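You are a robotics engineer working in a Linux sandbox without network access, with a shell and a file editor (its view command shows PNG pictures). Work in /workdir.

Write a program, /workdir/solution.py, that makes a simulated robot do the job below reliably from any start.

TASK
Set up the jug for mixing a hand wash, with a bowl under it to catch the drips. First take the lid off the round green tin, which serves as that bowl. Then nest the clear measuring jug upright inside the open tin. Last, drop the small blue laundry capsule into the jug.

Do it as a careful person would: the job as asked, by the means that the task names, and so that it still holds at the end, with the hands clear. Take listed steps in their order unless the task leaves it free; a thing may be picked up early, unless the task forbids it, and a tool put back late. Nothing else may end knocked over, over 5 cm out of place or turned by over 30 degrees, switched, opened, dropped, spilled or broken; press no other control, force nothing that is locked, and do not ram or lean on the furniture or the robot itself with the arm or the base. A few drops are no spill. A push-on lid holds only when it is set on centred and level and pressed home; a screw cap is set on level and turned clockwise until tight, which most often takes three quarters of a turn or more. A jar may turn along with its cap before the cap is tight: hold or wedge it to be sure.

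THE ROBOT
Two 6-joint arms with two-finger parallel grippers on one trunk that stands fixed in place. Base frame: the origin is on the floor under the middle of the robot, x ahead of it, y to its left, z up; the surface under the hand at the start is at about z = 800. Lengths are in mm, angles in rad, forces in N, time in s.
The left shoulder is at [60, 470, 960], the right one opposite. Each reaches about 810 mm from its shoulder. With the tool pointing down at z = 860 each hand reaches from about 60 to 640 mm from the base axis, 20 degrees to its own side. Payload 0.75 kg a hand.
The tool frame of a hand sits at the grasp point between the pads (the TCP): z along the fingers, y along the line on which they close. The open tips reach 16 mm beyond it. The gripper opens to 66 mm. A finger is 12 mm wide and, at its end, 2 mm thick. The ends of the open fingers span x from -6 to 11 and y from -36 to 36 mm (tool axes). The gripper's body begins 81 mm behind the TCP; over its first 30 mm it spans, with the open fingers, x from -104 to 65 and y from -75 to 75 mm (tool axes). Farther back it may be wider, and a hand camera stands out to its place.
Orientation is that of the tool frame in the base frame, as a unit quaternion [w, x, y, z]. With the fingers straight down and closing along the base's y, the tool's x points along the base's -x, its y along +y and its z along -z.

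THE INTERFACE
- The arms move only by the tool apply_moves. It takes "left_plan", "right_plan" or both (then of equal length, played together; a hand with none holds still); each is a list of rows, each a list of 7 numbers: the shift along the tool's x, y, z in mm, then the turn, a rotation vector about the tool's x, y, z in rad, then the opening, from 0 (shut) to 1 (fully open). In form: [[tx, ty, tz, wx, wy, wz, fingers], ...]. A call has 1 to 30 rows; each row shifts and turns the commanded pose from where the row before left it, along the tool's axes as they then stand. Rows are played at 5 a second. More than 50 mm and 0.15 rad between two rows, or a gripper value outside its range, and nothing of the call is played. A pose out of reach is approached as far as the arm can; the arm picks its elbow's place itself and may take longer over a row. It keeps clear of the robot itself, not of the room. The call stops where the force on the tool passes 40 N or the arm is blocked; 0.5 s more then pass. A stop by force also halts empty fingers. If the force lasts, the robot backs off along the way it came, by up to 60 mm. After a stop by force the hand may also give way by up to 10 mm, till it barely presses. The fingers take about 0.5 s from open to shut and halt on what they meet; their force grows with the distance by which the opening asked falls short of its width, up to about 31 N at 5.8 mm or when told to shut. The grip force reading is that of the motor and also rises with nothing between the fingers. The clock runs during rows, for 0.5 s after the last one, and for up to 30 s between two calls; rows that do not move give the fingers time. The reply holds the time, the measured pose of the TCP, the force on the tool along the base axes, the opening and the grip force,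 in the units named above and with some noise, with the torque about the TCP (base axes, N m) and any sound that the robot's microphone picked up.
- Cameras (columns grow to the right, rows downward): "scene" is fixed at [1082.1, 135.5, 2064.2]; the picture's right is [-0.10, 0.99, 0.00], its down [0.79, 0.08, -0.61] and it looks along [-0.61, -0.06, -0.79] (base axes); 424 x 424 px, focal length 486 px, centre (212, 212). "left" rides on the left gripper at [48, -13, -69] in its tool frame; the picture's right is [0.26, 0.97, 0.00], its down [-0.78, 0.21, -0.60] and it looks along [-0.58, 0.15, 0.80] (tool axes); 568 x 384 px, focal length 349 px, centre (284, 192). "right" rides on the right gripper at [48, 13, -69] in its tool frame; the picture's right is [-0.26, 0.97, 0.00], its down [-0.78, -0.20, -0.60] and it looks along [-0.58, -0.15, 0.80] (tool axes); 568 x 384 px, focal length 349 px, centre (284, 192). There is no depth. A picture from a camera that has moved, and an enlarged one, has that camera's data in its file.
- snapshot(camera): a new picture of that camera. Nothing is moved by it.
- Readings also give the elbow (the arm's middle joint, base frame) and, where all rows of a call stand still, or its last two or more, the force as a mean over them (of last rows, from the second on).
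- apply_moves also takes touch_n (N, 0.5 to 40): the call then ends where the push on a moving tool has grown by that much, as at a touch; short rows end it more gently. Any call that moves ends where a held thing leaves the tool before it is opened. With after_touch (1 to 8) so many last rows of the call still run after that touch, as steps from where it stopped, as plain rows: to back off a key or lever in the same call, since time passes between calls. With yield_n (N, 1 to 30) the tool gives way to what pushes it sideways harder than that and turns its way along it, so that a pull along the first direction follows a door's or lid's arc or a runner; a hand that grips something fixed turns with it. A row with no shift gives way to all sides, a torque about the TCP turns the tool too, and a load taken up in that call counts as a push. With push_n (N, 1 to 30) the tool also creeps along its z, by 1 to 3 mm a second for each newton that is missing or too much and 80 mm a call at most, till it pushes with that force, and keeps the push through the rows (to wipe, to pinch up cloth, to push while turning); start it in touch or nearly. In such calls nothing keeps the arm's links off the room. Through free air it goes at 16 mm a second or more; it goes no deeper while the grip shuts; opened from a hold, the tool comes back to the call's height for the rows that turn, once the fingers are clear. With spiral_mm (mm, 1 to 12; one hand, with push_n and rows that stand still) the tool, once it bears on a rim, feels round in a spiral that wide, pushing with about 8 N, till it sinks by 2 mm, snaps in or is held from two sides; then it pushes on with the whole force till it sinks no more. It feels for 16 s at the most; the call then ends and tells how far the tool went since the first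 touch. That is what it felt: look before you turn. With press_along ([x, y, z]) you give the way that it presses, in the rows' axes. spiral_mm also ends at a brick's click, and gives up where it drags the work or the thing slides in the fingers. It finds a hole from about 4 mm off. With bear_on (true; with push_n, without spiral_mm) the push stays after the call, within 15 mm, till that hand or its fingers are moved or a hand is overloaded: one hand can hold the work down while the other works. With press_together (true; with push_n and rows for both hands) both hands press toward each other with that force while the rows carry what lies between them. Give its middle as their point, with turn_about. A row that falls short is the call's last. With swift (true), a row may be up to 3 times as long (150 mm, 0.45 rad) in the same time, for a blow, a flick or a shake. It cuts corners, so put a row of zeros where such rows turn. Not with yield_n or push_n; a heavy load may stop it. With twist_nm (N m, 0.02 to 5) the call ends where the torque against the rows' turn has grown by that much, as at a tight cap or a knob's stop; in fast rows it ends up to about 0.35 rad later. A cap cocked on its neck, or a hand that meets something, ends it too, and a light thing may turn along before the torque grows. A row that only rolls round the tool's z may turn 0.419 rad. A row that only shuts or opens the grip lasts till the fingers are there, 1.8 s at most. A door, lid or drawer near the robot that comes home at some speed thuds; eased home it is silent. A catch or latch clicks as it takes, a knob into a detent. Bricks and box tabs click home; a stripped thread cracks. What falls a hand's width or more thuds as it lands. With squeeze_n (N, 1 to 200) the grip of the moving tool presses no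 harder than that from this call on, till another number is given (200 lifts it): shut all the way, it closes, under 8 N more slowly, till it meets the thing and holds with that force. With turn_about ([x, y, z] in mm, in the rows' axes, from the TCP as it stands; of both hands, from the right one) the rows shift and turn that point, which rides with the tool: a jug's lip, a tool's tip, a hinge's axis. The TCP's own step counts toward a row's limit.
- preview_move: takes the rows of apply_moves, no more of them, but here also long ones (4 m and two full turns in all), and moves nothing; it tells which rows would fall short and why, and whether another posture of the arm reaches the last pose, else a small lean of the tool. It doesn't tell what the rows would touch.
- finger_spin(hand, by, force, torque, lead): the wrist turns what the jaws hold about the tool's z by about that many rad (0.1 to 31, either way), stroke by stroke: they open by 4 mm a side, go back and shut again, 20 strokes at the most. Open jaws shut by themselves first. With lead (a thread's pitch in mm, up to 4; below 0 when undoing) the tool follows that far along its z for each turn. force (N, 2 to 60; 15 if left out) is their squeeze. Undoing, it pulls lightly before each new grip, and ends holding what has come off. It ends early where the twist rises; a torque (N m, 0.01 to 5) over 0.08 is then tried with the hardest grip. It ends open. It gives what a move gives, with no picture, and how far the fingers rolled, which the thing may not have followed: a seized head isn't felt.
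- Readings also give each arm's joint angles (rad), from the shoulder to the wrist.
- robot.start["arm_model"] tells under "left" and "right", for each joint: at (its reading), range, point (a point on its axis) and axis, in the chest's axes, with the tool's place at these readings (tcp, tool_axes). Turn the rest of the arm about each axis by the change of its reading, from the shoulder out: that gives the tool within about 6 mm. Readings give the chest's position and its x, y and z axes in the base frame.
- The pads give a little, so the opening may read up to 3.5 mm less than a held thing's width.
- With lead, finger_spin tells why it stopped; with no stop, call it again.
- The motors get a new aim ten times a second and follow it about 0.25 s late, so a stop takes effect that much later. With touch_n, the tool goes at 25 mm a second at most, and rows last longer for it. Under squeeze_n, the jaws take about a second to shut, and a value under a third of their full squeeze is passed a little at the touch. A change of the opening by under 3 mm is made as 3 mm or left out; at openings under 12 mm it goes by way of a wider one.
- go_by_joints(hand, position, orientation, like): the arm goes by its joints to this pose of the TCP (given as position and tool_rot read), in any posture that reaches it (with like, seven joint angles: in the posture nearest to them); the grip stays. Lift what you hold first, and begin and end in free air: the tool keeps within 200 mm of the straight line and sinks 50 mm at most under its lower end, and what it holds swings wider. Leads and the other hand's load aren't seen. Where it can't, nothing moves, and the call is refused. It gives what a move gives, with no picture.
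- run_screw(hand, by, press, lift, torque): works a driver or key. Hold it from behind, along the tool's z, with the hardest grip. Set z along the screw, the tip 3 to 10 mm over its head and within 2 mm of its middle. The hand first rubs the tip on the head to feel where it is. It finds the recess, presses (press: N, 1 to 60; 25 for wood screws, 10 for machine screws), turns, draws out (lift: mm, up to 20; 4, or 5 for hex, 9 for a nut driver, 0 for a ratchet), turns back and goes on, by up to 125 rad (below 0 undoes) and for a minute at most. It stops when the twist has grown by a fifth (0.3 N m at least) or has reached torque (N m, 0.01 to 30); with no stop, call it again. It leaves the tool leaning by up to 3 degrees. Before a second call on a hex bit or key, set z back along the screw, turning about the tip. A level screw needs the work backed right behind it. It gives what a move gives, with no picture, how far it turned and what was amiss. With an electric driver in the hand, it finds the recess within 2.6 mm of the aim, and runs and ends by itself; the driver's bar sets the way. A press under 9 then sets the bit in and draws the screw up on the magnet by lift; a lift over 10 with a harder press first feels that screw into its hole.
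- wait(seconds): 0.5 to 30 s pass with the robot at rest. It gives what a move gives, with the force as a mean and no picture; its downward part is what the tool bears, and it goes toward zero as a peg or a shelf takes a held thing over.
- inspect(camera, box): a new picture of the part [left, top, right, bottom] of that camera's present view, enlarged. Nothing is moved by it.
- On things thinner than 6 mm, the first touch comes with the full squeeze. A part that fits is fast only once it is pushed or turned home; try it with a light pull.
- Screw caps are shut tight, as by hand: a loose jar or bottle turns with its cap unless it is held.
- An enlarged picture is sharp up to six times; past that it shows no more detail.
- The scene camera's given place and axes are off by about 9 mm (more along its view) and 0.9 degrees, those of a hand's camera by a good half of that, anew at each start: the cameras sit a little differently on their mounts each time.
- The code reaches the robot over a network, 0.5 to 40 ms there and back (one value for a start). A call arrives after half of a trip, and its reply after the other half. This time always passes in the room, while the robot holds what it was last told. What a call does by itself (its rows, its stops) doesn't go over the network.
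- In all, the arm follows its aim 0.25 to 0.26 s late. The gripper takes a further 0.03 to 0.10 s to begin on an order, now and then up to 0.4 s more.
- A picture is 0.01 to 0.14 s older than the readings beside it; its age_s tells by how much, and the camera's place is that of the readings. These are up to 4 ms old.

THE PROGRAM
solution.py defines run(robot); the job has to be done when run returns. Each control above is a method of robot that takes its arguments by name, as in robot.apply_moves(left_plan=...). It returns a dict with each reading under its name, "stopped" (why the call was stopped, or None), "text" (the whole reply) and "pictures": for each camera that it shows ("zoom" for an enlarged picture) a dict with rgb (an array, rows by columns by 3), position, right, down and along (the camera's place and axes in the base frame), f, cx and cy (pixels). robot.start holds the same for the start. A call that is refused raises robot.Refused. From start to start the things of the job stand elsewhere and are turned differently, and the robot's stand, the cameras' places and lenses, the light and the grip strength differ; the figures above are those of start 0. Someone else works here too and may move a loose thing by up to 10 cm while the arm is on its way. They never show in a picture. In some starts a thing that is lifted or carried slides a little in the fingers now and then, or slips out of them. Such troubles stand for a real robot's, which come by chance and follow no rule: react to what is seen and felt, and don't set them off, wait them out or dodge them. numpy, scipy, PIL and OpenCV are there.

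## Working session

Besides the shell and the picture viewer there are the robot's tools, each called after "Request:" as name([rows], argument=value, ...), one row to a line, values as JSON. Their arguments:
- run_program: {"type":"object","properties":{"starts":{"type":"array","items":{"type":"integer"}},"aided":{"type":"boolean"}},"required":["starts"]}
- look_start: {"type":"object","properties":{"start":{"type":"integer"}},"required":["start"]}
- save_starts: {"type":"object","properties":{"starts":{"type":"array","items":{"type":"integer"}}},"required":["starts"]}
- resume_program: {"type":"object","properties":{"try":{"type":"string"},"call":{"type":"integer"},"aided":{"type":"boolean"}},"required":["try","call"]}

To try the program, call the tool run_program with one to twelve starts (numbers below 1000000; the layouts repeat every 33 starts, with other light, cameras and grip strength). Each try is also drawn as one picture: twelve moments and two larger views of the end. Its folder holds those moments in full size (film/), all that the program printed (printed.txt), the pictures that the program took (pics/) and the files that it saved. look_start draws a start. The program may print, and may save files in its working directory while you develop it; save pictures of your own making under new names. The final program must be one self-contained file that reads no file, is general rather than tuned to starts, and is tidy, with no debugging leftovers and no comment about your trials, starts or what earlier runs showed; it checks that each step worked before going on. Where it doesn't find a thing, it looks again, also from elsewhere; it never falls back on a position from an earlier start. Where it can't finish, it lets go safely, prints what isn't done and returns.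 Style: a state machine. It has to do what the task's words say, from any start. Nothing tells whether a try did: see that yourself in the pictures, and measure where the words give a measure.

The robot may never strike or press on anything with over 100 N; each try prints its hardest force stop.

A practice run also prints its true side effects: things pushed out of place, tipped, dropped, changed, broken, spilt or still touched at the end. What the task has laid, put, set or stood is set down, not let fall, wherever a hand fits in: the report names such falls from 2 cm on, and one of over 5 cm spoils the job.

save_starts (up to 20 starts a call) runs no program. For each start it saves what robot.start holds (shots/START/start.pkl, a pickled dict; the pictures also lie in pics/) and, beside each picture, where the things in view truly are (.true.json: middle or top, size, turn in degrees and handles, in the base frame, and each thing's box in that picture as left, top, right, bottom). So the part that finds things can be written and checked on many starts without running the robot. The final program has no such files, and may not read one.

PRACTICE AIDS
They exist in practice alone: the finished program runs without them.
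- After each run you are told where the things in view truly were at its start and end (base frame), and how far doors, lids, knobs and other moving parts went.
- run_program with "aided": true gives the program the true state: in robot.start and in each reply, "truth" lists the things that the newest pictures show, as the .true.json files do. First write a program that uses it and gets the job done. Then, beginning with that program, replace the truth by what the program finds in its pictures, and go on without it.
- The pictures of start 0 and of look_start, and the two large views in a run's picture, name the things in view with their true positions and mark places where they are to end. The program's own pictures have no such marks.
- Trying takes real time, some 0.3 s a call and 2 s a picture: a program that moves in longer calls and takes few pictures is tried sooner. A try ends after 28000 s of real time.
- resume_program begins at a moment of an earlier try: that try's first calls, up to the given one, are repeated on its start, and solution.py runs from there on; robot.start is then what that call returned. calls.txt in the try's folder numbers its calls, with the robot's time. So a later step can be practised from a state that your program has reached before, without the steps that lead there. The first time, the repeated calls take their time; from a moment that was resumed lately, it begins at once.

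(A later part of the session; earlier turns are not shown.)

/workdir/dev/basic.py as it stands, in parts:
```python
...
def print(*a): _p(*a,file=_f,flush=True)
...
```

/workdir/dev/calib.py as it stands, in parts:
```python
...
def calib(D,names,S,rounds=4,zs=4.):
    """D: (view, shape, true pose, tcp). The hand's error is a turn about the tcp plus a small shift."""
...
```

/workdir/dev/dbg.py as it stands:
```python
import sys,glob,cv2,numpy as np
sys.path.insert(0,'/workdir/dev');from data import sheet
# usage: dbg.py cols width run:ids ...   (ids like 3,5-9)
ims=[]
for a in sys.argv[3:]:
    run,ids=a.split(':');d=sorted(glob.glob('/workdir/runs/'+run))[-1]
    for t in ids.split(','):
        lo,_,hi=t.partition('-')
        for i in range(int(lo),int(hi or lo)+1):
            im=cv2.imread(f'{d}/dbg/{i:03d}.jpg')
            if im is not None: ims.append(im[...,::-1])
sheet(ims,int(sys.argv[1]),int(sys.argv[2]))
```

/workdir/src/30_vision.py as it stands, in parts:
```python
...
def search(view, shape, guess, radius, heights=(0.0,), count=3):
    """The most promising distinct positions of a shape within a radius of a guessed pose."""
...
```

```bash
cd /workdir && cat > dev/sumr.py <<'E'
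import sys,glob,re
cap=int(sys.argv[2]) if len(sys.argv)>2 else 8
for d in sorted(glob.glob('/workdir/runs/'+sys.argv[1]),key=lambda d:(d.split('_start')[0],int(re.findall(r'\d+',d)[-1]))):
    L=open(d+'/out.txt').read().split('\n')
    print(d.split('/')[-1],' '.join(l.split()[2][:4] for l in L if ' STATE ' in l and 'SURVEY' not in l and 'PREPARE' not in l)[:90],L[-2][:80])
    X=[l for l in L if re.search(r'PRINT|!!|calib.*False|(track\w*|locate) (jug|tin|capsule)\d+ NO|track\w* lid\d+ NO|Error',l) and 'pop' not in l and 'thud' not in l]
    for l in X[:cap]: print('    ',re.sub(' +',' ',l)[:130])
    if len(X)>cap: print('     ...',len(X))
E
python3 dev/dbg.py 3 560 '012_start0:43' '012_start1:30,36,46,47,51,52,63,64'; sed -n '/^8[5-9] /,/^143 /p' runs/012_start1/out.txt | tr -s ' ' | cut -c1-130
```

```text
85 move r [382.2 20.4 928.5] miss [ 0.2 -0.2 -1.4] F [ -6.8 -15.7 -1.6] gap 44.0 str 521
86 #26 track jug0 ok 0.75/0.37 [368.6 76.1 798.2] tilt 0.2 yaw -156 err [ 8. -12. -1.8] 0.5s
87 grip 0.0 5.0 [381.6 21.3 927.3]
88 move r [381.6 21.3 945.3] miss [-1.2 0.2 -5.3] F [ 0.9 2.3 -10.2] gap 5.0 str 527
89 #27 track_held jug0 ok 0.86/0.16 [365.7 89.9 786.4] tilt 2.3 yaw -156 err [ 10.7 2.7 -24.6] 0.9s
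90 move r [ 377.4 13. 1033. ] miss [-0.1 2. -3.3] F [ 2.7 1.2 -10.3] gap 5.0 str 551
91 move r [ 463.1 -207.7 1033. ] miss [ 0.2 -1.2 -2.6] F [13.4 11. 1.3] gap 5.0 str 443
92 #28 track_held jug0 ok 0.55/0.16 [ 455.6 -141.5 880.4] tilt 2.2 yaw -161 err [ 7.1 4.2 -16.6] 1.1s
92 #29 track tin0 ok 0.79/0.32 [ 452. -131.7 790.9] tilt 0.5 yaw -0 err [ 3. -5.7 -9.1] 1.0s
93 move r [ 455.4 -200.1 1026.2] miss [-1.5 -0.7 0.8] F [13.8 9.1 1.2] gap 5.0 str 434
94 #30 track_held jug0 NO 0.50/0.25 [ 473.8 -121.7 855.4] tilt 5.9 yaw -161 err [ 34.3 14. -37.6] 1.0s
94 #31 track tin0 ok 0.82/0.34 [ 452.5 -132.2 789.6] tilt 0.8 yaw -0 err [ 3.5 -6.2 -10.4] 0.9s
95 move r [ 455.8 -200.7 993.2] miss [-2.4 -0.6 3.2] F [2.2 1.4 5.6] gap 5.0 str 416
96 #32 track_held jug0 ok 0.63/0.17 [ 450.7 -128.5 847.5] tilt 0.1 yaw -161 err [ 12.2 5.2 -14.5] 0.9s
96 #33 track tin0 ok 0.77/0.42 [ 452.8 -135.2 793.5] tilt 0.4 yaw -0 err [ 3.8 -9.2 -6.5] 0.8s
97 move r [ 455.5 -204.7 993.9] miss [-0.3 -0.3 -1.3] F [0.9 2.4 4. ] gap 5.0 str 413
98 #34 track_held jug0 ok 0.59/0.17 [ 455. -131.7 842.1] tilt 0.5 yaw -162 err [ 13.4 6.2 -15.9] 1.0s
98 #35 track tin0 ok 0.76/0.40 [ 453.3 -135.7 793.3] tilt 0.5 yaw -0 err [ 4.3 -9.7 -6.7] 0.9s
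99 #36 track_held jug0 NO 0.46/0.34 [ 488.7 -104.3 812.8] tilt 12.2 yaw -163 err [ 48.2 33.6 -44.2] 0.9s
100 move r [ 455.1 -206.3 963.3] miss [0.3 0.8 5.3] F [0. 1.5 5.1] gap 5.0 str 401
101 push -2.5 [ 455.9 -205.2 965.1] F [-0.9 0.7 4.5]
102 push -2.5 [ 456. -205.4 962.6] F [-0.4 1.2 5.1]
103 push -2.5 [ 455.9 -205.7 959.4] F [1.3 1.8 5. ]
104 push -2.5 [ 455.9 -206. 958.5] F [1.5 0.8 5.2]
105 push -2.5 [ 455.4 -206.1 955.6] F [0. 1.4 4.7]
106 push -2.5 [ 455.8 -205.8 952.4] F [1. 1. 5.9]
107 push -2.5 [ 456.2 -205.6 950.5] F [0.5 0.7 5.4]
108 push -2.5 [ 455.9 -205.3 946.8] F [ 0.9 -0.5 5. ]
109 push -2.5 [ 456.3 -205.1 944.5] F [1.1 1.6 3.8]
110 push -2.5 [ 456.7 -204.8 942.4] F [1. 1.8 4.8]
111 push -2.5 [ 457.1 -204.4 940. ] F [0.8 0.9 4.5]
112 push -2.5 [ 457.4 -204.6 937.4] F [1.9 1.1 5.8]
113 push 0.4 [ 456.8 -205.2 936.4] F [0.9 0.4 3.2]
114 grip 34.0 34.0 [ 457.4 -205.1 936.3]
116 grip 66.0 66.0 [ 457.9 -204.1 1005.2]
116 STATE SURVEY t=197
117 fly r [ 341.8 -294.1 1043.6] miss [-0.8 -0.3 -2.8] q [ 0.7 -0.1 1.8 -0.3 1.1 -2.5]
118 #37 locate lid46 NONE 0.6s
118 #38 locate lid0 ok 0.89/1.00 [ 344.8 -295.7 793.6] tilt 0.2 yaw 0 err [-6.2 -3.7 -6.4] 0.6s
119 fly r [ 377.2 -196.5 1023.4] miss [-0.9 -0.4 1.5] q [ 0.8 -0. 2. -0.5 0.3 -2.6]
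120 #39 locate tin0 ok 0.78/1.00 [ 459.8 -142.4 792.9] tilt 0.9 yaw -0 err [ 10.8 -16.4 -7.1] 1.4s
121 fly r [ 449.8 -133.7 1043.6] miss [ 1.5 0.5 -0.9] q [ 0.8 0.5 1.1 -0.3 1.2 -2.6]
122 #40 locate jug0 ok 0.68/0.94 [ 445.5 -134.6 800.4] tilt 0.7 yaw -156 err [-2.1 -6.7 -3.6] 1.1s
123 fly r [ 442.3 -21.8 1042.3] miss [ 2.8 -1.8 -0.4] q [ 0.9 0.7 0.8 -0.3 1.1 -2.7]
124 #41 locate capsule0 ok 0.93/1.00 [460.4 -17.5 797.6] tilt 0.0 yaw 25 err [ 2.4 -8.5 -2.4] 0.5s
124 STATE DROP_CAPSULE t=209
124 PLAN drop capsule left cost 6.8 lean -0.45 az 79 goal [ 452.5 -142.1 950.3] q [-0.8 1.1 0.8 -0.3 0.9 -2.5] offs [-1.3 -1.8 3.8
126 fly r [ 279.9 -500.2 1150.3] miss [ 0.3 0.6 -0.8] q [-0.2 -0.2 1.5 0.1 1.9 -0.2]
127 fly l [458.9 -11.3 874.5] miss [ 3.6 3.3 -9.1] q [-0.8 1. 0.7 -0.2 1. -2.6]
128 grip 60.0 60.0 [461.5 -7.4 862.8]
129 #42 track capsule0 ok 0.91/1.00 [460.7 -4.3 794.1] tilt 0.2 yaw 25 err [ 2.7 4.7 -5.9] 0.3s
130 move l [459.3 1.9 849.1] miss [2.9 2. 1.4] F [ 21.2 -22.1 -3. ] gap 60.0 str 551
131 #43 track capsule0 ok 0.92/1.00 [459.8 -5.1 793.7] tilt 0.2 yaw 25 err [ 1.8 3.9 -6.3] 0.2s
132 move l [458.3 1.1 818.7] miss [ 2.8 2.4 -1.2] F [0.6 0. 5.2] gap 60.0 str 548
133 #44 track capsule0 ok 0.87/0.94 [459.2 -5.8 793.8] tilt 0.2 yaw 25 err [ 1.2 3.2 -6.2] 0.2s
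134 move l [457.7 0.4 810.7] miss [5.1 1.1 0.9] F [ 3.8 -2.6 6. ] gap 60.0 str 547
135 #45 track capsule0 ok 0.88/0.84 [459.1 -5.8 793.8] tilt 0.6 yaw 25 err [ 1.1 3.2 -6.2] 0.3s
136 move l [457.5 0.5 810.7] miss [3.5 1. 1.3] F [ 20.1 -19.9 -6.1] gap 60.0 str 544
137 #46 track capsule0 ok 0.89/0.84 [459. -6.1 793.9] tilt 0.7 yaw 25 err [ 1. 2.9 -6.1] 0.2s
138 grip 0.0 35.5 [461. 1.2 813.2]
139 move l [461. 1.2 831.2] miss [ 4.1 -0.1 -1. ] F [-0.4 0.3 -9. ] gap 34.2 str 547
142 #47 track jug0 NO 0.50/0.19 [ 449.7 -116.2 800.7] tilt 0.4 yaw -156 err [ 2.1 11.6 -3.3] 0.7s
142 PRINT DROP_CAPSULE: the jug is no longer where it was
142 STATE RECOVER t=242
146 move l [457.4 0.1 819.9] miss [-1.4 -0.9 -0.3] F [ 4.2 -5. 5.5] gap 34.2 str 546
147 push -2.5 [456.2 -0.7 816.9] F [ 4.1 -4.6 5.4]
148 push -2.5 [456.5 -0.6 814.2] F [ 5.7 -4.3 4.7]
149 push -2.5 [457. -1.3 813.7] F [ 3.1 -3.7 5.7]
150 push -2.5 [457.6 -2.1 813.5] F [ 3.7 -2.3 8.7]
151 push -2.5 [457.6 -2.3 813.2] F [-4. 2.1 8.5]
152 push 4.6 [457.7 -2.4 813.1] F [-7.3 7.3 6. ]
153 grip 50.0 50.2 [457. -1.8 811.2]
155 grip 66.0 66.0 [456.9 -2. 870.5]
155 STATE SURVEY t=264
157 fly l [ 279.9 499.8 1150.3] miss [-1.5 2.8 0.8] q [ 0.1 -0.2 1.5 0. 1.9 0.1]
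158 fly r [ 327.9 -309.6 1042.7] miss [ 4.2 -0.5 -2.1] q [ 0.4 0.4 1.3 0.2 1.9 -0.2]
159 #48 locate lid46 NONE 0.6s
159 #49 locate lid0 ok 0.85/1.00 [ 352. -291.3 805.3] tilt 0.3 yaw 0 err [1. 0.7 5.3] 0.6s
160 fly r [ 389.8 -203.7 1025.4] miss [ 1.2 -3.7 -1.4] q [ 0.6 0.5 1.1 0.2 1.7 -0.2]
161 #50 locate tin0 ok 0.78/0.92 [ 453.2 -129. 804.1] tilt 1.0 yaw 0 err [ 4.2 -3. 4.1] 1.3s
162 fly r [ 445.9 -138.4 1043.6] miss [ 0.1 -0.7 -0. ] q [0.5 0.7 0.8 0.6 1.7 1.3]
163 #51 locate jug0 NO 0.45/0.87 [ 446.7 -130.7 799.5] tilt 1.6 yaw -133 err [-0.9 -2.8 -4.5] 0.9s
164 fly r [ 279.9 -500.2 1150.3] miss [-1.1 -0.8 -0.1] q [-0.2 -0.2 1.5 0.1 1.9 -0.3]
166 fly r [ 425. -157.9 1043.6] miss [ 0.4 1.8 -1.6] q [0.5 0.8 0.7 0.6 1.9 1. ]
167 #52 locate jug0 ok 0.60/0.84 [ 452.2 -135.1 819.3] tilt 0.3 yaw -156 err [ 4.6 -7.3 15.3] 1.0s
168 fly r [ 441.6 -28.2 1042. ] miss [-2.9 -2.8 -4.9] q [0.7 0.8 0.7 0.6 1.4 1.6]
169 #53 locate capsule0 ok 0.93/1.00 [463.9 -23.3 812.5] tilt 0.1 yaw 15 err [ 3.9 -8.3 12.5] 0.4s
169 STATE DROP_CAPSULE t=292
169 PLAN drop capsule left cost 7.7 lean -0.60 az 79 goal [ 457.4 -142.3 970.7] q [-0.8 1.1 0.8 -0.5 0.9 -2.1] offs [-1.3 -1.8 3.8
170 fly r [ 279.9 -500.2 1150.3] miss [-5.9 -2.3 2.4] q [-0.2 -0.2 1.5 0.1 1.9 -0.3]
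171 fly l [463.4 -15.9 888.4] miss [ 7.1 5.5 -3.6] q [-0.7 1. 0.8 -0.5 1. -2.2]
172 grip 60.0 60.0 [471.8 -12.6 885.6]
173 #54 track capsule0 ok 0.93/1.00 [461.8 -11.5 793.1] tilt 0.2 yaw 14 err [ 1.8 3.5 -6.9] 0.3s
174 move l [461.5 -4.1 847.1] miss [ 1.3 -2. 4.3] F [ 7.4 -7.4 3.1] gap 60.0 str 546
175 #55 track capsule0 ok 0.90/1.00 [460.3 -12.9 793.4] tilt 0.2 yaw 14 err [ 0.3 2.1 -6.6] 0.2s
176 move l [460. -5.4 817.3] miss [-0.4 -0.3 -6.5] F [-5.2 5.9 3.9] gap 60.0 str 543
177 #56 track capsule0 ok 0.91/1.00 [459.2 -13.7 794. ] tilt 0.4 yaw 14 err [-0.8 1.3 -6. ] 0.2s
178 move l [458.9 -6.2 817.9] miss [ 0.6 0.4 -7.3] F [ 12.5 -12. -7.8] gap 60.0 str 543
179 #57 track capsule0 ok 0.91/1.00 [459.1 -13.6 794. ] tilt 0.6 yaw 14 err [-0.9 1.4 -6. ] 0.2s
180 move l [458.8 -6. 817.9] miss [-0.2 -1.1 -6.5] F [ 21.4 -18. -6.3] gap 60.0 str 543
181 #58 track capsule0 ok 0.91/1.00 [459.3 -13.6 793.7] tilt 0.8 yaw 14 err [-0.7 1.4 -6.3] 0.2s
182 move l [458.9 -6. 817.5] miss [-0.5 -0.7 -6.2] F [ 21.6 -17.3 -5.7] gap 60.0 str 542
183 #59 track capsule0 ok 0.90/1.00 [459.2 -13.8 793.7] tilt 0.9 yaw 14 err [-0.8 1.2 -6.3] 0.2s
184 move l [458.7 -6.2 817.5] miss [-0.5 -0.7 -5.9] F [10.5 -8.6 -5.8] gap 60.0 str 542
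185 #60 track capsule0 ok 0.91/1.00 [459.2 -13.9 794. ] tilt 1.1 yaw 14 err [-0.8 1.1 -6. ] 0.2s
186 move l [458.8 -6.2 809.8] miss [-0.4 -2.2 3.4] F [ 9.3 -8.2 -2.5] gap 60.0 str 541
187 #61 track capsule0 ok 0.89/1.00 [459.2 -14. 793.6] tilt 1.3 yaw 14 err [-0.8 1. -6.4] 0.2s
188 move l [458.7 -6.3 809.4] miss [ 0.6 -2.2 3.1] F [ 16.5 -15.3 -3.1] gap 60.0 str 541
189 #62 track capsule0 ok 0.91/1.00 [459.2 -14. 793.4] tilt 1.4 yaw 14 err [-0.8 1. -6.6] 0.2s
190 move l [458.7 -6.2 809.2] miss [ 0. -1.6 2.4] F [ 15.8 -14.8 -3.8] gap 60.0 str 540
191 #63 track capsule0 ok 0.91/1.00 [459.2 -14. 793.7] tilt 1.5 yaw 14 err [-0.8 1. -6.3] 0.2s
192 grip 0.0 35.5 [458.6 -6.6 810.6]
193 move l [458.6 -6.6 828.6] miss [-1.4 0.7 -6.7] F [-4.1 2.7 -9.5] gap 34.2 str 541
196 #64 track jug0 NO 0.32/0.17 [ 460.2 -159.1 821.2] tilt 1.6 yaw -156 err [ 12.6 -31.2 17.2] 0.6s
196 PRINT DROP_CAPSULE: the jug is no longer where it was
196 STATE RECOVER t=327
200 move l [458.9 -6.6 818.7] miss [-1.8 1.3 -5.8] F [-16.6 15.3 3.4] gap 34.2 str 544
201 push -2.5 [457.6 -5.5 811.7] F [-11.5 12.1 4.5]
202 push -2.5 [458. -5.8 811.6] F [-15.6 15.3 4.6]
203 push -2.5 [459.2 -6.6 810.8] F [-15.9 16.1 7.5]
204 push -2.5 [459.6 -7.3 810.5] F [-11.1 9.8 9.4]
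205 push 5.3 [459.8 -7.2 810.6] F [-19.3 16.4 4. ]
206 grip 50.0 50.2 [459.7 -7.3 810.6]
208 grip 66.0 66.0 [461.4 -8.9 869.6]
208 STATE SURVEY t=349
210 fly l [ 279.9 499.8 1150.3] miss [-0.9 0.9 0.3] q [ 0.1 -0.2 1.5 0. 1.9 0.1]
211 fly r [ 335. -305.1 1042.7] miss [ 6.5 -1.6 -1.2] q [ 0.4 0.4 1.3 0.2 2. -0.2]
212 #65 locate lid46 NONE 0.5s
212 #66 locate lid0 ok 0.86/1.00 [ 350.7 -290.5 805.6] tilt 0.3 yaw -0 err [-0.3 1.5 5.6] 0.5s
213 fly r [ 384.7 -191.9 1025.4] miss [-3.4 2.3 0.7] q [ 0.6 0.6 1. 0.2 1.7 -0.2]
214 #67 locate tin0 ok 0.79/1.00 [ 452.2 -128.7 804. ] tilt 0.6 yaw -0 err [ 3.2 -2.7 4. ] 1.2s
215 fly r [ 451.8 -138.5 1043.6] miss [ 1.8 -2.8 -1.1] q [0.5 0.7 0.8 0.6 1.7 1.3]
216 #68 locate jug0 NO 0.46/0.86 [ 446.6 -135.2 803.3] tilt 3.8 yaw -151 err [-1. -7.4 -0.7] 0.9s
217 fly r [ 279.9 -500.2 1150.3] miss [-2.3 -0.9 0.4] q [-0.2 -0.2 1.5 0.1 1.9 -0.3]
219 fly r [ 425. -157.9 1043.6] miss [ 3.2 -1.2 -5.3] q [0.5 0.8 0.7 0.6 1.9 1. ]
220 #69 locate jug0 ok 0.61/0.85 [ 451.6 -134.8 819.1] tilt 0.2 yaw -156 err [ 4. -6.9 15.1] 1.0s
221 fly r [ 441.6 -36. 1042. ] miss [-3.2 0.8 -4.4] q [0.7 0.8 0.7 0.6 1.4 1.6]
222 #70 locate capsule0 ok 0.94/1.00 [466.6 -27.7 813.2] tilt 0.1 yaw 4 err [ 3.6 -8.7 13.2] 0.4s
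222 STATE DROP_CAPSULE t=377
222 PLAN drop capsule left cost 8.0 lean -0.60 az 90 goal [ 457.1 -142.5 970.5] q [-0.8 1.1 0.8 -0.5 0.9 -2.2] offs [-1.3 -1.8 3.8
223 fly r [ 279.9 -500.2 1150.3] miss [-0.6 -1.7 0.1] q [-0.2 -0.2 1.5 0.1 1.9 -0.3]
224 fly l [466.1 -20.2 889.1] miss [ 4.3 5.1 -7.1] q [-0.8 1. 0.7 -0.5 1. -2.3]
225 grip 60.0 60.0 [470.2 -15. 880.1]
226 #71 track capsule0 ok 0.93/1.00 [464.6 -15.3 792.8] tilt 0.1 yaw 3 err [ 1.6 3.7 -7.2] 0.3s
227 move l [464.2 -7.9 846.7] miss [5.2 2. 3.5] F [ 12.3 -11.4 1. ] gap 60.0 str 550
228 #72 track capsule0 ok 0.90/1.00 [462.8 -16.7 792.8] tilt 0.2 yaw 3 err [-0.2 2.3 -7.2] 0.2s
229 move l [462.5 -9.3 816.7] miss [ 0.9 3.1 -4. ] F [-6.3 6.4 4.3] gap 60.0 str 547
230 #73 track capsule0 ok 0.90/1.00 [461.6 -17.4 793.3] tilt 0.5 yaw 3 err [-1.4 1.6 -6.7] 0.2s
231 move l [461.3 -9.9 809.2] miss [2.2 2. 1.5] F [ 6.4 -3.3 8. ] gap 59.8 str 546
232 #74 track capsule0 ok 0.90/0.94 [462.1 -17.5 793.9] tilt 0.7 yaw 3 err [-0.9 1.5 -6.1] 0.2s
233 grip 0.0 35.0 [465. -9.5 810.2]
234 move l [465. -9.5 828.2] miss [-0.4 1.8 -5.3] F [-3.5 2.2 -9.3] gap 34.8 str 547
237 #75 track jug0 NO 0.28/0.18 [ 453.1 -152.2 825.3] tilt 0.2 yaw -156 err [ 5.5 -24.4 21.3] 0.6s
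237 PRINT DROP_CAPSULE: the jug is no longer where it was
237 STATE RECOVER t=408
241 move l [461.7 -10.1 818.8] miss [-2.3 0.9 0.1] F [ 4.5 -4.2 4.3] gap 34.8 str 545
242 push -2.5 [459.2 -8.8 815.9] F [ 4.7 -4.2 4.7]
243 push -2.5 [459.1 -8.3 811.7] F [-0.5 -0.6 5.8]
244 push -2.5 [459.4 -8.4 811.2] F [ 2.4 -1.4 4.7]
245 push -2.5 [459.8 -8.8 810.5] F [-8. 7.7 6.6]
246 push -2.5 [459.9 -8.8 810.4] F [-15.8 15. 8.5]
247 push 4.3 [460.2 -8.7 810.3] F [-4.3 4.6 4.8]
248 grip 50.0 49.8 [459.9 -8.9 810.4]
250 grip 66.0 65.8 [456.8 -7.4 868.9]
250 STATE SURVEY t=431
252 fly l [ 279.9 499.8 1150.3] miss [-1.2 1. -0.6] q [ 0.1 -0.2 1.5 0. 1.9 0.1]
253 fly r [ 333.8 -304.5 1042.7] miss [2.2 0.5 1.2] q [ 0.4 0.4 1.3 0.2 2. -0.2]
254 #76 locate lid46 NONE 0.5s
254 #77 locate lid0 ok 0.84/1.00 [ 350.6 -290.8 805.7] tilt 0.1 yaw -0 err [-0.4 1.2 5.7] 0.5s
255 fly r [ 384. -192. 1025.4] miss [-1.2 -1.4 -4.2] q [ 0.6 0.5 1. 0.2 1.7 -0.2]
256 #78 locate tin0 ok 0.79/1.00 [ 451.9 -129. 803.6] tilt 0.6 yaw -0 err [ 2.9 -3. 3.6] 1.2s
257 fly r [ 451.3 -138.5 1043.6] miss [ 2.3 -1.1 -0.6] q [0.5 0.8 0.8 0.6 1.7 1.3]
258 #79 locate jug0 NO 0.46/0.87 [ 446.5 -136. 802.8] tilt 4.1 yaw -151 err [-1.1 -8.2 -1.2] 1.0s
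259 fly r [ 279.9 -500.2 1150.3] miss [-0.8 0.7 1.1] q [-0.2 -0.2 1.5 0.1 1.9 -0.2]
261 fly r [ 425. -157.9 1043.6] miss [-0.1 -0.8 -1.8] q [0.5 0.8 0.7 0.6 1.9 1. ]
262 #80 locate jug0 ok 0.61/0.84 [ 451.3 -134.9 818.8] tilt 0.3 yaw -156 err [ 3.7 -7. 14.8] 1.0s
263 fly r [ 444.4 -39.4 1042. ] miss [-1.6 -2. -5.3] q [0.6 0.8 0.7 0.6 1.4 1.6]
264 #81 locate capsule0 ok 0.94/1.00 [467. -27.3 812.2] tilt 0.2 yaw 4 err [ 4. -8.3 12.2] 0.4s
264 STATE DROP_CAPSULE t=459
264 PLAN drop capsule left cost 7.9 lean -0.60 az 90 goal [ 456.7 -142.1 970.2] q [-0.8 1.1 0.8 -0.5 0.9 -2.2] offs [-1.3 -1.8 3.8
265 fly r [ 279.9 -500.2 1150.3] miss [-6. -3. 2.1] q [-0.3 -0.2 1.5 0.1 1.9 -0.3]
266 fly l [466.5 -19.8 888.1] miss [ 2.9 -0.5 -3.3] q [-0.8 1. 0.7 -0.5 1. -2.3]
267 grip 60.0 59.8 [468.6 -20.5 883. ]
268 #82 track capsule0 ok 0.93/1.00 [465. -15.6 792.3] tilt 0.3 yaw 3 err [ 2. 3.4 -7.7] 0.3s
269 move l [464.6 -8.1 846.2] miss [ 1. -1.2 4. ] F [ 12.3 -11.8 1.6] gap 59.8 str 551
270 #83 track capsule0 ok 0.91/1.00 [463. -17.1 792.6] tilt 0.3 yaw 3 err [ 0. 1.9 -7.4] 0.2s
271 move l [462.7 -9.6 816.5] miss [-0.2 0.3 -5.8] F [ 8.1 -4.8 10.4] gap 59.5 str 547
272 #84 track capsule0 ok 0.90/1.00 [462.7 -17.7 793.5] tilt 0.6 yaw 3 err [-0.3 1.3 -6.5] 0.2s
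273 move l [462.3 -10.1 817.4] miss [-2.1 1.3 -6.9] F [ 21.5 -18.1 -6.6] gap 59.8 str 545
274 #85 track capsule0 ok 0.91/1.00 [462. -18. 793.7] tilt 0.8 yaw 3 err [-1. 1. -6.3] 0.2s
275 move l [461.6 -10.4 817.5] miss [-0.7 0.1 -3.3] F [ 14.7 -13.7 -6.1] gap 59.8 str 544
276 #86 track capsule0 ok 0.89/1.00 [462.2 -18.1 793.6] tilt 1.0 yaw 3 err [-0.8 0.9 -6.4] 0.2s
277 move l [461.8 -10.4 809.4] miss [ 2.4 -0.8 2.1] F [ 4.2 -3.9 5.7] gap 59.8 str 545
278 #87 track capsule0 ok 0.89/0.94 [462.1 -17.9 793.6] tilt 1.2 yaw 3 err [-0.9 1.1 -6.4] 0.2s
279 grip 0.0 35.5 [466.2 -10. 809.9]
280 move l [466.2 -10. 827.9] miss [-0.5 0.8 -6.4] F [-1.2 1.9 -8. ] gap 34.0 str 545
283 #88 track jug0 NO 0.27/0.17 [ 452.4 -151.4 826. ] tilt 0.7 yaw -155 err [ 4.8 -23.5 22. ] 0.7s
283 PRINT DROP_CAPSULE: the jug is no longer where it was
283 STATE RECOVER t=491
287 move l [461.8 -10.5 818.6] miss [-0.8 0.6 -1.8] F [-2.5 2. 5. ] gap 34.0 str 547
288 push -2.5 [460.6 -9.3 813.7] F [-5.3 3.1 4.4]
< truncated lines 202-408 >
... left cost 9.0 lean -0.75 az 90 goal [ 456.8 -142.1 971.9] q [-0.7 1.1 0.9 -0.8 0.8 -1.9] offs [-1.3 -1.8 3.8
502 fly r [ 279.9 -500.2 1150.3] miss [-0.8 0.4 0. ] q [-0.2 -0.2 1.5 0.1 1.9 -0.2]
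503 fly l [475.3 -27.7 885.2] miss [ 7. 4.5 -2.7] q [-0.7 1. 0.8 -0.7 0.9 -2.1]
504 grip 60.0 60.0 [481.8 -23. 879.2]
505 #148 track capsule0 ok 0.89/1.00 [471.7 -26. 791.9] tilt 0.1 yaw 2 err [-0.3 1. -8.1] 0.3s
506 move l [471.4 -17.8 844.6] miss [12.3 -0.3 9.4] F [ 5.9 -4. 5.1] gap 60.0 str 550
507 #149 track capsule0 ok 0.88/1.00 [470. -27.1 792.5] tilt 0.1 yaw 2 err [-2. -0.1 -7.5] 0.2s
508 move l [469.8 -18.8 845.3] miss [ 4.7 6.2 -6.3] F [ 16.4 -13. -6.8] gap 60.0 str 543
509 #150 track capsule0 ok 0.88/1.00 [469.6 -27.7 793.5] tilt 0.3 yaw 2 err [-2.4 -0.7 -6.5] 0.2s
510 move l [469.3 -19.4 816.2] miss [ 3. 5.8 -4. ] F [-15.2 12.7 4.7] gap 60.0 str 542
511 #151 track capsule0 ok 0.87/0.94 [469.2 -28.4 794.1] tilt 0.2 yaw 2 err [-2.8 -1.4 -5.9] 0.2s
512 move l [469. -20.1 816.8] miss [ 3.3 4.9 -1.9] F [-16.3 13.1 2. ] gap 60.0 str 543
513 #152 track capsule0 ok 0.85/0.97 [469. -28.5 793.6] tilt 0.3 yaw 2 err [-3. -1.5 -6.4] 0.2s
514 move l [468.8 -20.1 808.3] miss [5.3 3. 1.2] F [0.1 2. 9.3] gap 59.5 str 543
515 #153 track capsule0 ok 0.88/0.84 [469.4 -28.5 793.9] tilt 0.4 yaw 2 err [-2.6 -1.5 -6.1] 0.2s
516 move l [469. -20.1 808.6] miss [4.7 2.8 0.5] F [ 18.1 -16. -3.5] gap 59.8 str 542
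517 #154 track capsule0 ok 0.88/0.84 [468.8 -28.4 793.8] tilt 0.6 yaw 2 err [-3.2 -1.4 -6.2] 0.2s
518 move l [468.4 -20. 808.5] miss [5.2 2.7 1. ] F [ 15.4 -12.8 -5.3] gap 60.0 str 542
519 #155 track capsule0 ok 0.88/0.84 [469. -28.5 794. ] tilt 0.8 yaw 2 err [-3. -1.5 -6. ] 0.3s
520 grip 0.0 34.0 [473.5 -17. 809.8]
521 move l [473.5 -17. 827.8] miss [ 0.1 4.3 -6.7] F [ 7.4 -7.5 -9. ] gap 34.0 str 541
524 #156 track jug0 NO 0.34/0.19 [ 448.2 -149.7 825.5] tilt 3.3 yaw -155 err [ 0.7 -21.8 21.5] 0.6s
524 PRINT DROP_CAPSULE: the jug is no longer where it was
524 STATE RECOVER t=911
528 move l [468.7 -20.2 817.8] miss [-2.5 -1.5 1.1] F [ 4.8 -5. 5.3] gap 34.0 str 542
529 push -2.5 [465.7 -21. 814.7] F [-1.1 1.1 5.5]
530 push -2.5 [465.6 -20.8 811.4] F [-3.5 2.7 4. ]
531 push -2.5 [466. -21.3 811.3] F [ 5.1 -4.1 5.4]
532 push -2.5 [466.2 -21.3 810. ] F [-4.7 3.9 6.3]
533 push -2.5 [466.7 -22. 809.9] F [-7.4 7. 8.2]
534 push -2.5 [467.4 -22.5 809.6] F [ 3.6 -2.5 8.3]
535 push 5.7 [467.3 -22.6 809.5] F [-2.4 0.6 5.7]
536 grip 50.0 49.5 [465.2 -22.5 809.5]
538 grip 66.0 66.0 [463.9 -21.1 871.7]
538 STATE SURVEY t=934
540 fly l [ 279.9 499.8 1150.3] miss [ 0.5 -0.4 -1.3] q [ 0.1 -0.2 1.5 0. 1.9 0. ]
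541 fly r [ 332.8 -304.9 1042.7] miss [ 4.2 1.4 -1.9] q [ 0.4 0.4 1.3 0.2 1.9 -0.2]
542 #157 locate lid46 NONE 0.6s
542 #158 locate lid0 ok 0.84/1.00 [ 349. -290.2 805.8] tilt 0.4 yaw 0 err [-2. 1.8 5.8] 0.6s
543 fly r [ 383.1 -192.5 1025.4] miss [ 0.8 -1.4 -2. ] q [ 0.6 0.5 1. 0.2 1.7 -0.2]
544 #159 locate tin0 ok 0.80/1.00 [ 451.2 -128.5 803.3] tilt 0.3 yaw 0 err [ 2.2 -2.5 3.3] 1.3s
545 fly r [ 450.8 -138.2 1043.6] miss [ 0.9 -2.5 -1.1] q [0.5 0.7 0.8 0.6 1.7 1.3]
546 #160 locate jug0 NO 0.43/0.86 [ 447.1 -132.2 802.3] tilt 4.7 yaw -162 err [-0.5 -4.4 -1.7] 1.2s
547 fly r [ 279.9 -500.2 1150.3] miss [-3.8 -1.7 0.5] q [-0.3 -0.2 1.5 0.1 1.9 -0.3]
549 fly r [ 425. -157.9 1043.6] miss [ 1. 0.8 -6.3] q [0.5 0.8 0.7 0.6 1.9 1. ]
550 #161 locate jug0 ok 0.62/0.85 [ 451.7 -134.1 818.9] tilt 0.2 yaw -155 err [ 4.1 -6.2 14.9] 1.0s
551 fly r [ 450.9 -50. 1042. ] miss [ 0.9 -0.3 -2.2] q [0.6 0.8 0.8 0.6 1.4 1.6]
552 #162 locate capsule0 ok 0.90/1.00 [476.1 -40.9 809.7] tilt 0.1 yaw 4 err [ 4.1 -7.9 9.7] 0.5s
552 STATE DROP_CAPSULE t=963
552 PLAN drop capsule left cost 9.6 lean -0.75 az 90 goal [ 457. -141.6 971.7] q [-0.7 1.1 0.8 -0.8 0.8 -2. ] offs [-1.3 -1.8 3.8]
553 fly r [ 279.9 -500.2 1150.3] miss [-4. 2.1 -1.9] q [-0.2 -0.2 1.5 0.1 1.9 -0.2]
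555 fly l [475.6 -32.6 884.4] miss [ -2.4 0.8 -12.2] q [-0.7 1.1 0.8 -0.7 0.9 -2.1]
556 grip 60.0 60.0 [473.2 -31.1 870.1]
557 #163 track capsule0 ok 0.81/1.00 [471.8 -31.3 791.5] tilt 0.1 yaw 2 err [-0.2 1.7 -8.5] 0.3s
558 move l [471.5 -23.1 844.2] miss [ -4.1 1. -14.4] F [-3.2 2.4 3.7] gap 60.0 str 547
559 #164 track capsule0 ok 0.81/1.00 [470.1 -32.6 793.1] tilt 0.2 yaw 2 err [-1.9 0.4 -6.9] 0.2s
560 move l [469.8 -24.3 845.9] miss [ -1.9 1.1 -13.5] F [-0.9 0.8 -6.8] gap 60.0 str 548
561 #165 track capsule0 ok 0.83/1.00 [470.2 -32.9 792.6] tilt 0.3 yaw 2 err [-1.8 0.1 -7.4] 0.2s
562 move l [469.9 -24.5 845.3] miss [ -1.1 0.9 -11.7] F [-6.4 6. -6.9] gap 60.0 str 549
563 #166 track capsule0 ok 0.80/1.00 [470.3 -32.7 792.5] tilt 0.3 yaw 2 err [-1.7 0.3 -7.5] 0.2s
564 move l [470.1 -24.3 845.2] miss [ -1.1 0.2 -10.4] F [ 3.3 -1.9 -5.8] gap 60.0 str 549
565 #167 track capsule0 ok 0.80/1.00 [470.2 -32.6 792.7] tilt 0.3 yaw 2 err [-1.8 0.4 -7.3] 0.2s
566 move l [470.1 -24.2 845.4] miss [ -3.5 -0.2 -10.3] F [ 18.7 -17.2 -4.4] gap 60.0 str 549
567 #168 track capsule0 ok 0.79/1.00 [470.2 -32.8 792.7] tilt 0.5 yaw 2 err [-1.8 0.2 -7.3] 0.2s
568 move l [469.9 -24.4 815.4] miss [ 0.2 0.7 -5.4] F [ 3. -1.7 9.6] gap 59.5 str 549
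569 #169 track capsule0 ok 0.89/1.00 [469.5 -33.3 793.3] tilt 0.4 yaw 2 err [-2.5 -0.3 -6.7] 0.2s
570 move l [469.3 -24.9 816. ] miss [ 0.4 0.7 -6.4] F [ 19.3 -13.4 -4.3] gap 60.0 str 547
571 #170 track capsule0 ok 0.87/1.00 [469.2 -33.4 793.3] tilt 0.5 yaw 2 err [-2.8 -0.4 -6.7] 0.2s
572 move l [468.9 -25. 815.9] miss [ 0.8 0.8 -6.4] F [ 20.4 -13.4 -4.8] gap 60.0 str 547
573 #171 track capsule0 ok 0.89/1.00 [469.3 -33.5 793.2] tilt 0.6 yaw 2 err [-2.7 -0.5 -6.8] 0.2s
574 move l [469.1 -25. 815.8] miss [ 0.2 0.6 -6.3] F [ 21.2 -15. -5.4] gap 60.2 str 546
575 #172 track capsule0 ok 0.89/1.00 [469.3 -33.4 793.5] tilt 0.7 yaw 2 err [-2.7 -0.4 -6.5] 0.2s
576 move l [469. -24.9 816.1] miss [-0. 0.4 -6.6] F [ 20.8 -14.1 -4.3] gap 60.2 str 546
577 #173 track capsule0 ok 0.89/1.00 [469.3 -33.3 793.5] tilt 0.8 yaw 2 err [-2.7 -0.3 -6.5] 0.3s
578 move l [469. -24.9 808.1] miss [ 0.5 -0.3 1.4] F [-17.1 15.7 10.6] gap 59.2 str 546
579 #174 track capsule0 ok 0.88/1.00 [469.4 -33.9 793.7] tilt 0.9 yaw 2 err [-2.6 -0.9 -6.3] 0.2s
580 grip 0.0 35.5 [472.9 -25.6 809.4]
581 move l [472.9 -25.6 827.4] miss [ -5.1 2. -17.3] F [ 9.6 -7.5 -9.4] gap 34.0 str 547
584 #175 track jug0 NO 0.39/0.15 [ 432.3 -153. 818.1] tilt 2.0 yaw -155 err [-15.2 -25.1 14.1] 0.6s
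584 PRINT DROP_CAPSULE: the jug is no longer where it was
584 STATE RECOVER t=1004
588 move l [469.1 -25.6 817.4] miss [-0.3 0.4 -0.6] F [-3.8 3.6 4.5] gap 34.0 str 546
589 push -2.5 [468.3 -24.7 813.9] F [-7.5 6.5 3.7]
590 push -2.5 [467.6 -24.3 810.3] F [-8. 7.8 5.2]
591 push -2.5 [467.7 -24.7 810.2] F [-12.7 11.1 6.1]
592 push -2.5 [467.8 -25. 810. ] F [-16. 14.2 8.1]
593 push -2.5 [468.6 -26.1 809.3] F [-14.2 12. 9. ]
594 push 4.6 [468.6 -26.2 809.2] F [-8. 8.3 6.9]
595 grip 50.0 50.0 [468.2 -26.4 809.4]
597 grip 66.0 66.0 [468.1 -27.2 869.4]
597 STATE SURVEY t=1027
599 fly l [ 279.9 499.8 1150.3] miss [ 1.3 -1. -1.1] q [ 0.1 -0.2 1.5 0. 1.9 0. ]
600 fly r [ 332.4 -304.3 1042.7] miss [3.9 0.3 0.4] q [ 0.4 0.4 1.3 0.2 1.9 -0.2]
601 #176 locate lid46 NONE 0.5s
601 #177 locate lid0 ok 0.83/1.00 [ 349.3 -290.6 805.6] tilt 0.4 yaw 0 err [-1.7 1.4 5.6] 0.5s
602 fly r [ 383.3 -191.7 1025.4] miss [-0.7 -3.2 -1.4] q [ 0.6 0.5 1. 0.2 1.7 -0.2]
603 #178 locate tin0 ok 0.79/1.00 [ 451.1 -128.3 803.1] tilt 0.3 yaw -0 err [ 2.1 -2.3 3.1] 1.2s
604 fly r [ 451.2 -137.8 1043.6] miss [ 2. -0.4 -1.3] q [0.5 0.8 0.8 0.6 1.7 1.3]
605 #179 locate jug0 NO 0.46/0.86 [ 447. -136.5 802. ] tilt 4.1 yaw -150 err [-0.5 -8.6 -2. ] 1.0s
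606 fly r [ 279.9 -500.2 1150.3] miss [-3.2 -2.2 -3.3] q [-0.3 -0.2 1.5 0.1 1.9 -0.3]
608 fly r [ 425. -157.9 1043.6] miss [ 2.7 1.5 -0.4] q [0.5 0.8 0.7 0.6 1.9 1. ]
609 #180 locate jug0 ok 0.59/0.84 [ 451.5 -134.2 819.3] tilt 0.3 yaw -155 err [ 3.9 -6.3 15.3] 1.0s
610 fly r [ 466.5 -36.6 1043.6] miss [-4.4 -2.7 -4.2] q [0.7 0.8 0.7 0.5 1.3 2.1]
611 #181 locate capsule0 ok 0.93/1.00 [474.9 -42.4 808.5] tilt 0.0 yaw 4 err [ 1.9 -8.4 8.5] 0.4s
611 STATE DROP_CAPSULE t=1056
611 PLAN drop capsule left cost 9.8 lean -0.75 az 90 goal [ 457.3 -141.6 972.1] q [-0.7 1.1 0.8 -0.8 0.8 -2. ] offs [-1.3 -1.8 3.8
612 fly r [ 279.9 -500.2 1150.3] miss [-4.9 -0.5 2.3] q [-0.2 -0.2 1.5 0.1 1.9 -0.2]
614 fly l [474.4 -34.1 883.2] miss [-3.4 -3.6 1. ] q [-0.7 1. 0.8 -0.7 0.9 -2.1]
615 grip 60.0 60.0 [471.3 -36.9 881.6]
616 #182 track capsule0 ok 0.78/1.00 [473.6 -32.3 790.7] tilt 0.2 yaw 3 err [ 0.6 1.7 -9.3] 0.3s
617 move l [473.1 -24.1 843.4] miss [-3.7 -5.5 -1.3] F [ 5.8 -4.6 4.8] gap 60.0 str 550
618 #183 track capsule0 ok 0.80/1.00 [471.7 -33.5 792.6] tilt 0.1 yaw 2 err [-1.3 0.5 -7.4] 0.2s
619 move l [471.4 -25.2 815.4] miss [-5.9 -1.6 -5.3] F [ 2.1 -2.6 4.8] gap 60.0 str 547
620 #184 track capsule0 ok 0.90/1.00 [470.9 -34.4 793.7] tilt 0.1 yaw 2 err [-2.1 -0.4 -6.3] 0.2s
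621 move l [470.6 -26.1 816.4] miss [-4.2 -0.8 -5.3] F [-6.3 4.5 -7.1] gap 60.0 str 548
622 #185 track capsule0 ok 0.87/1.00 [470.7 -34.3 793.2] tilt 0.3 yaw 2 err [-2.3 -0.3 -6.8] 0.2s
623 move l [470.4 -25.9 807.9] miss [-3. -3.1 1.7] F [-2.2 3.6 12.5] gap 59.2 str 548
624 #186 track capsule0 ok 0.89/1.00 [471. -34.4 793.3] tilt 0.4 yaw 2 err [-2. -0.4 -6.7] 0.2s
625 grip 0.0 36.2 [471.8 -28.3 809.1]
626 move l [471.8 -28.3 827.1] miss [-3.1 1.4 -9.3] F [11.2 -9.8 -8.5] gap 34.5 str 548
629 #187 track jug0 NO 0.22/0.18 [ 459.9 -145.2 816.8] tilt 0.2 yaw -155 err [ 11.3 -17.1 12.8] 0.6s
629 PRINT DROP_CAPSULE: the jug is no longer where it was
629 STATE RECOVER t=1089
633 move l [470.7 -26.2 817. ] miss [ 0.2 0.3 -2.4] F [-0.8 2.3 5.3] gap 34.5 str 548
634 push -2.5 [470.8 -25.8 812.5] F [ 6.5 -4.4 4.1]
635 push -2.5 [470.7 -25.9 810.8] F [ 4.1 -2.9 5. ]
636 push -2.5 [470.5 -26.1 809.5] F [-5.4 5.1 7.5]
637 push -2.5 [471.5 -26.9 809.2] F [0.2 1.2 8.6]
638 push -2.5 [471.8 -27.2 809. ] F [-3.6 5.1 9.8]
639 push 4.8 [471.8 -27.3 808.9] F [ 3.7 -2. 6.6]
640 grip 50.0 48.8 [469.5 -28.1 809.1]
642 grip 66.0 65.5 [470. -28.6 868.3]
642 STATE SURVEY t=1111
644 fly l [ 279.9 499.8 1150.3] miss [-0.8 0.6 -1.1] q [ 0.1 -0.2 1.5 0. 1.9 0.1]
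645 fly r [ 332.6 -304.7 1042.7] miss [ 2.3 2.5 -2.9] q [ 0.5 0.4 1.3 0.2 1.9 -0.2]
646 #188 locate lid46 NONE 0.6s
646 #189 locate lid0 ok 0.88/1.00 [ 349.1 -290.2 805.6] tilt 0.6 yaw 0 err [-1.9 1.8 5.6] 0.5s
647 fly r [ 383.1 -191.6 1025.4] miss [-0. -1.9 0.3] q [ 0.6 0.5 1.1 0.2 1.7 -0.2]
648 #190 locate tin0 ok 0.78/1.00 [ 451. -130.1 803.2] tilt 0.4 yaw 0 err [ 2. -3.1 3.2] 1.3s
649 fly r [ 451.2 -137.9 1043.6] miss [ 1.5 -0.6 -0.4] q [0.5 0.8 0.8 0.6 1.7 1.3]
650 #191 locate jug0 NO 0.47/0.86 [ 448.4 -138.9 801.6] tilt 4.6 yaw -151 err [ -0.3 -10.8 -2.4] 1.0s
651 fly r [ 279.9 -500.2 1150.3] miss [ 0.2 -2.2 -1.3] q [-0.3 -0.2 1.5 0.1 1.9 -0.3]
653 fly r [ 425. -157.9 1043.6] miss [ 0.5 1.9 -4.4] q [0.5 0.8 0.7 0.6 1.9 1. ]
654 #192 locate jug0 ok 0.62/0.84 [ 451.5 -134.9 819.6] tilt 0.3 yaw -155 err [ 2.8 -6.9 15.6] 1.0s
655 fly r [ 468.1 -37.2 1043.6] miss [-0.2 0.5 7.5] q [0.7 0.8 0.7 0.5 1.3 2.1]
656 #193 locate capsule0 ok 0.94/1.00 [477.4 -41.7 809.1] tilt 0.0 yaw 4 err [ 2.4 -9.7 9.1] 0.4s
656 STATE DROP_CAPSULE t=1140
656 PLAN drop capsule left cost 9.6 lean -0.75 az 90 goal [ 457.5 -142.7 972.4] q [-0.7 1.1 0.8 -0.8 0.8 -2. ] offs [-1.3 -1.8 3.8
657 fly r [ 279.9 -500.2 1150.3] miss [-6.2 -0.3 1.3] q [-0.3 -0.2 1.5 0.1 1.9 -0.2]
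659 fly l [476.7 -33.4 883.9] miss [ -0.6 3.2 -22.9] q [-0.7 1.1 0.8 -0.7 0.9 -2.1]
660 grip 60.0 59.5 [475.3 -30.6 859.5]
661 #194 track capsule0 ok 0.81/1.00 [475. -31.1 792.2] tilt 0.1 yaw 3 err [-0. 0.9 -7.8] 0.3s
662 move l [474.5 -22.8 845. ] miss [ 0.8 3.8 -7.3] F [10.8 -9.8 0.9] gap 59.5 str 548
663 #195 track capsule0 ok 0.87/1.00 [473.6 -32. 793. ] tilt 0.2 yaw 2 err [-1.4 -0. -7. ] 0.2s
664 move l [473.2 -23.8 815.8] miss [ 2.9 4.9 -5.9] F [-8.6 11.9 16.3] gap 58.5 str 548
665 #196 track capsule0 ok 0.88/0.91 [472.9 -32.7 793.3] tilt 0.0 yaw 2 err [-2.1 -0.7 -6.7] 0.2s
666 move l [472.5 -24.4 816.1] miss [ 4. 4.7 -6.4] F [14.7 -6.3 2. ] gap 59.0 str 548
667 #197 track capsule0 ok 0.88/0.88 [472.7 -32.7 793.7] tilt 0.2 yaw 2 err [-2.3 -0.7 -6.3] 0.2s
668 move l [472.3 -24.4 816.4] miss [ 4.1 4.4 -6.8] F [16.7 -9.9 1.2] gap 59.2 str 547
669 #198 track capsule0 ok 0.89/0.84 [472.8 -32.6 793.5] tilt 0.3 yaw 2 err [-2.2 -0.6 -6.5] 0.2s
670 move l [472.3 -24.3 816.2] miss [ 3.7 4.4 -6.6] F [ 15.4 -10.1 -0.6] gap 59.8 str 547
671 #199 track capsule0 ok 0.89/0.84 [472.5 -32.5 793.7] tilt 0.4 yaw 2 err [-2.5 -0.5 -6.3] 0.2s
672 move l [472.1 -24.2 816.4] miss [ 3.6 4.4 -6.8] F [ 18.3 -13. -0.5] gap 60.0 str 547
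673 #200 track capsule0 ok 0.89/0.91 [472.6 -32.6 793.5] tilt 0.5 yaw 2 err [-2.4 -0.6 -6.5] 0.2s
674 move l [472.2 -24.2 816.2] miss [ 3.3 4.2 -6.5] F [ 7. -4.5 0. ] gap 59.8 str 546
675 #201 track capsule0 ok 0.88/0.91 [472.6 -32.9 793.3] tilt 0.7 yaw 2 err [-2.4 -0.9 -6.7] 0.2s
676 move l [472.1 -24.5 807.9] miss [4.4 4.1 1.2] F [-7.9 12.8 21.1] gap 58.2 str 544
677 #202 track capsule0 ok 0.85/0.84 [473.1 -33. 793.8] tilt 0.8 yaw 3 err [-1.9 -1. -6.2] 0.2s
678 move l [472.5 -24.6 808.4] miss [4.1 4.1 0.7] F [-19.5 23.5 20.8] gap 58.0 str 545
679 #203 track capsule0 ok 0.89/0.84 [473.2 -33. 793.9] tilt 1.0 yaw 3 err [-1.8 -1. -6.1] 0.2s
680 !! ['stopped in row 1 (left hand): the force on the tool passed its limit at 40 N (the readings are from after the stop); the 
680 PRINT DROP_CAPSULE: the left arm stopped: stopped in row 1 (left hand): the force on the tool passed its limit at 40 N (the re
680 STATE RECOVER t=1164
681 grip 71.2 66.0 [476.8 -21.1 809.4]
683 grip 66.0 66.0 [475.6 -21. 872.2]
683 STATE SURVEY t=1168
685 fly l [ 279.9 499.8 1150.3] miss [-1. -0.6 1.5] q [ 0.1 -0.2 1.5 0. 1.9 0.1]
686 fly r [ 332.4 -304.5 1042.7] miss [ 5.8 2.1 -0.5] q [ 0.4 0.4 1.3 0.2 1.9 -0.2]
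687 #204 locate lid46 NONE 0.6s
687 #205 locate lid0 ok 0.84/1.00 [ 349.3 -290.7 805.9] tilt 0.4 yaw 0 err [-1.7 1.3 5.9] 0.6s
688 fly r [ 382.9 -193.1 1025.4] miss [-2.2 -0.5 -2.2] q [ 0.6 0.5 1.1 0.2 1.7 -0.2]
689 #206 locate tin0 ok 0.80/1.00 [ 451.3 -129.8 803.2] tilt 0.3 yaw 0 err [ 2.3 -2.8 3.2] 1.3s
690 fly r [ 451.3 -138.8 1043.6] miss [ 1.5 -2.5 -0.5] q [0.5 0.7 0.8 0.6 1.7 1.3]
691 #207 locate jug0 NO 0.45/0.88 [ 447.5 -137.1 802.8] tilt 3.9 yaw -151 err [-1.2 -9. -1.2] 1.0s
692 fly r [ 279.9 -500.2 1150.3] miss [-5.5 -0.2 -0.6] q [-0.3 -0.2 1.5 0.1 1.9 -0.2]
694 fly r [ 425. -157.9 1043.6] miss [ 2. 1.4 -4.7] q [0.5 0.8 0.7 0.6 1.9 1. ]
695 #208 locate jug0 ok 0.60/0.84 [ 452.2 -135.6 819.1] tilt 0.3 yaw -155 err [ 3.5 -7.5 15.1] 1.0s
696 fly r [ 454.8 -54.3 1042. ] miss [-0.8 -0.6 -2.5] q [0.6 0.8 0.8 0.6 1.4 1.6]
697 #209 locate capsule0 ok 0.93/1.00 [479.7 -40.2 809.8] tilt 0.0 yaw 4 err [ 4.7 -8.2 9.8] 0.4s
697 STATE WITHDRAW t=1197
698 fly r [ 279.9 -500.2 1150.3] miss [-1.8 -1.4 -3.9] q [-0.3 -0.2 1.5 0.1 1.9 -0.2]
698 PRINT Not done: drop the capsule into the jug.
698 END t=1201
```

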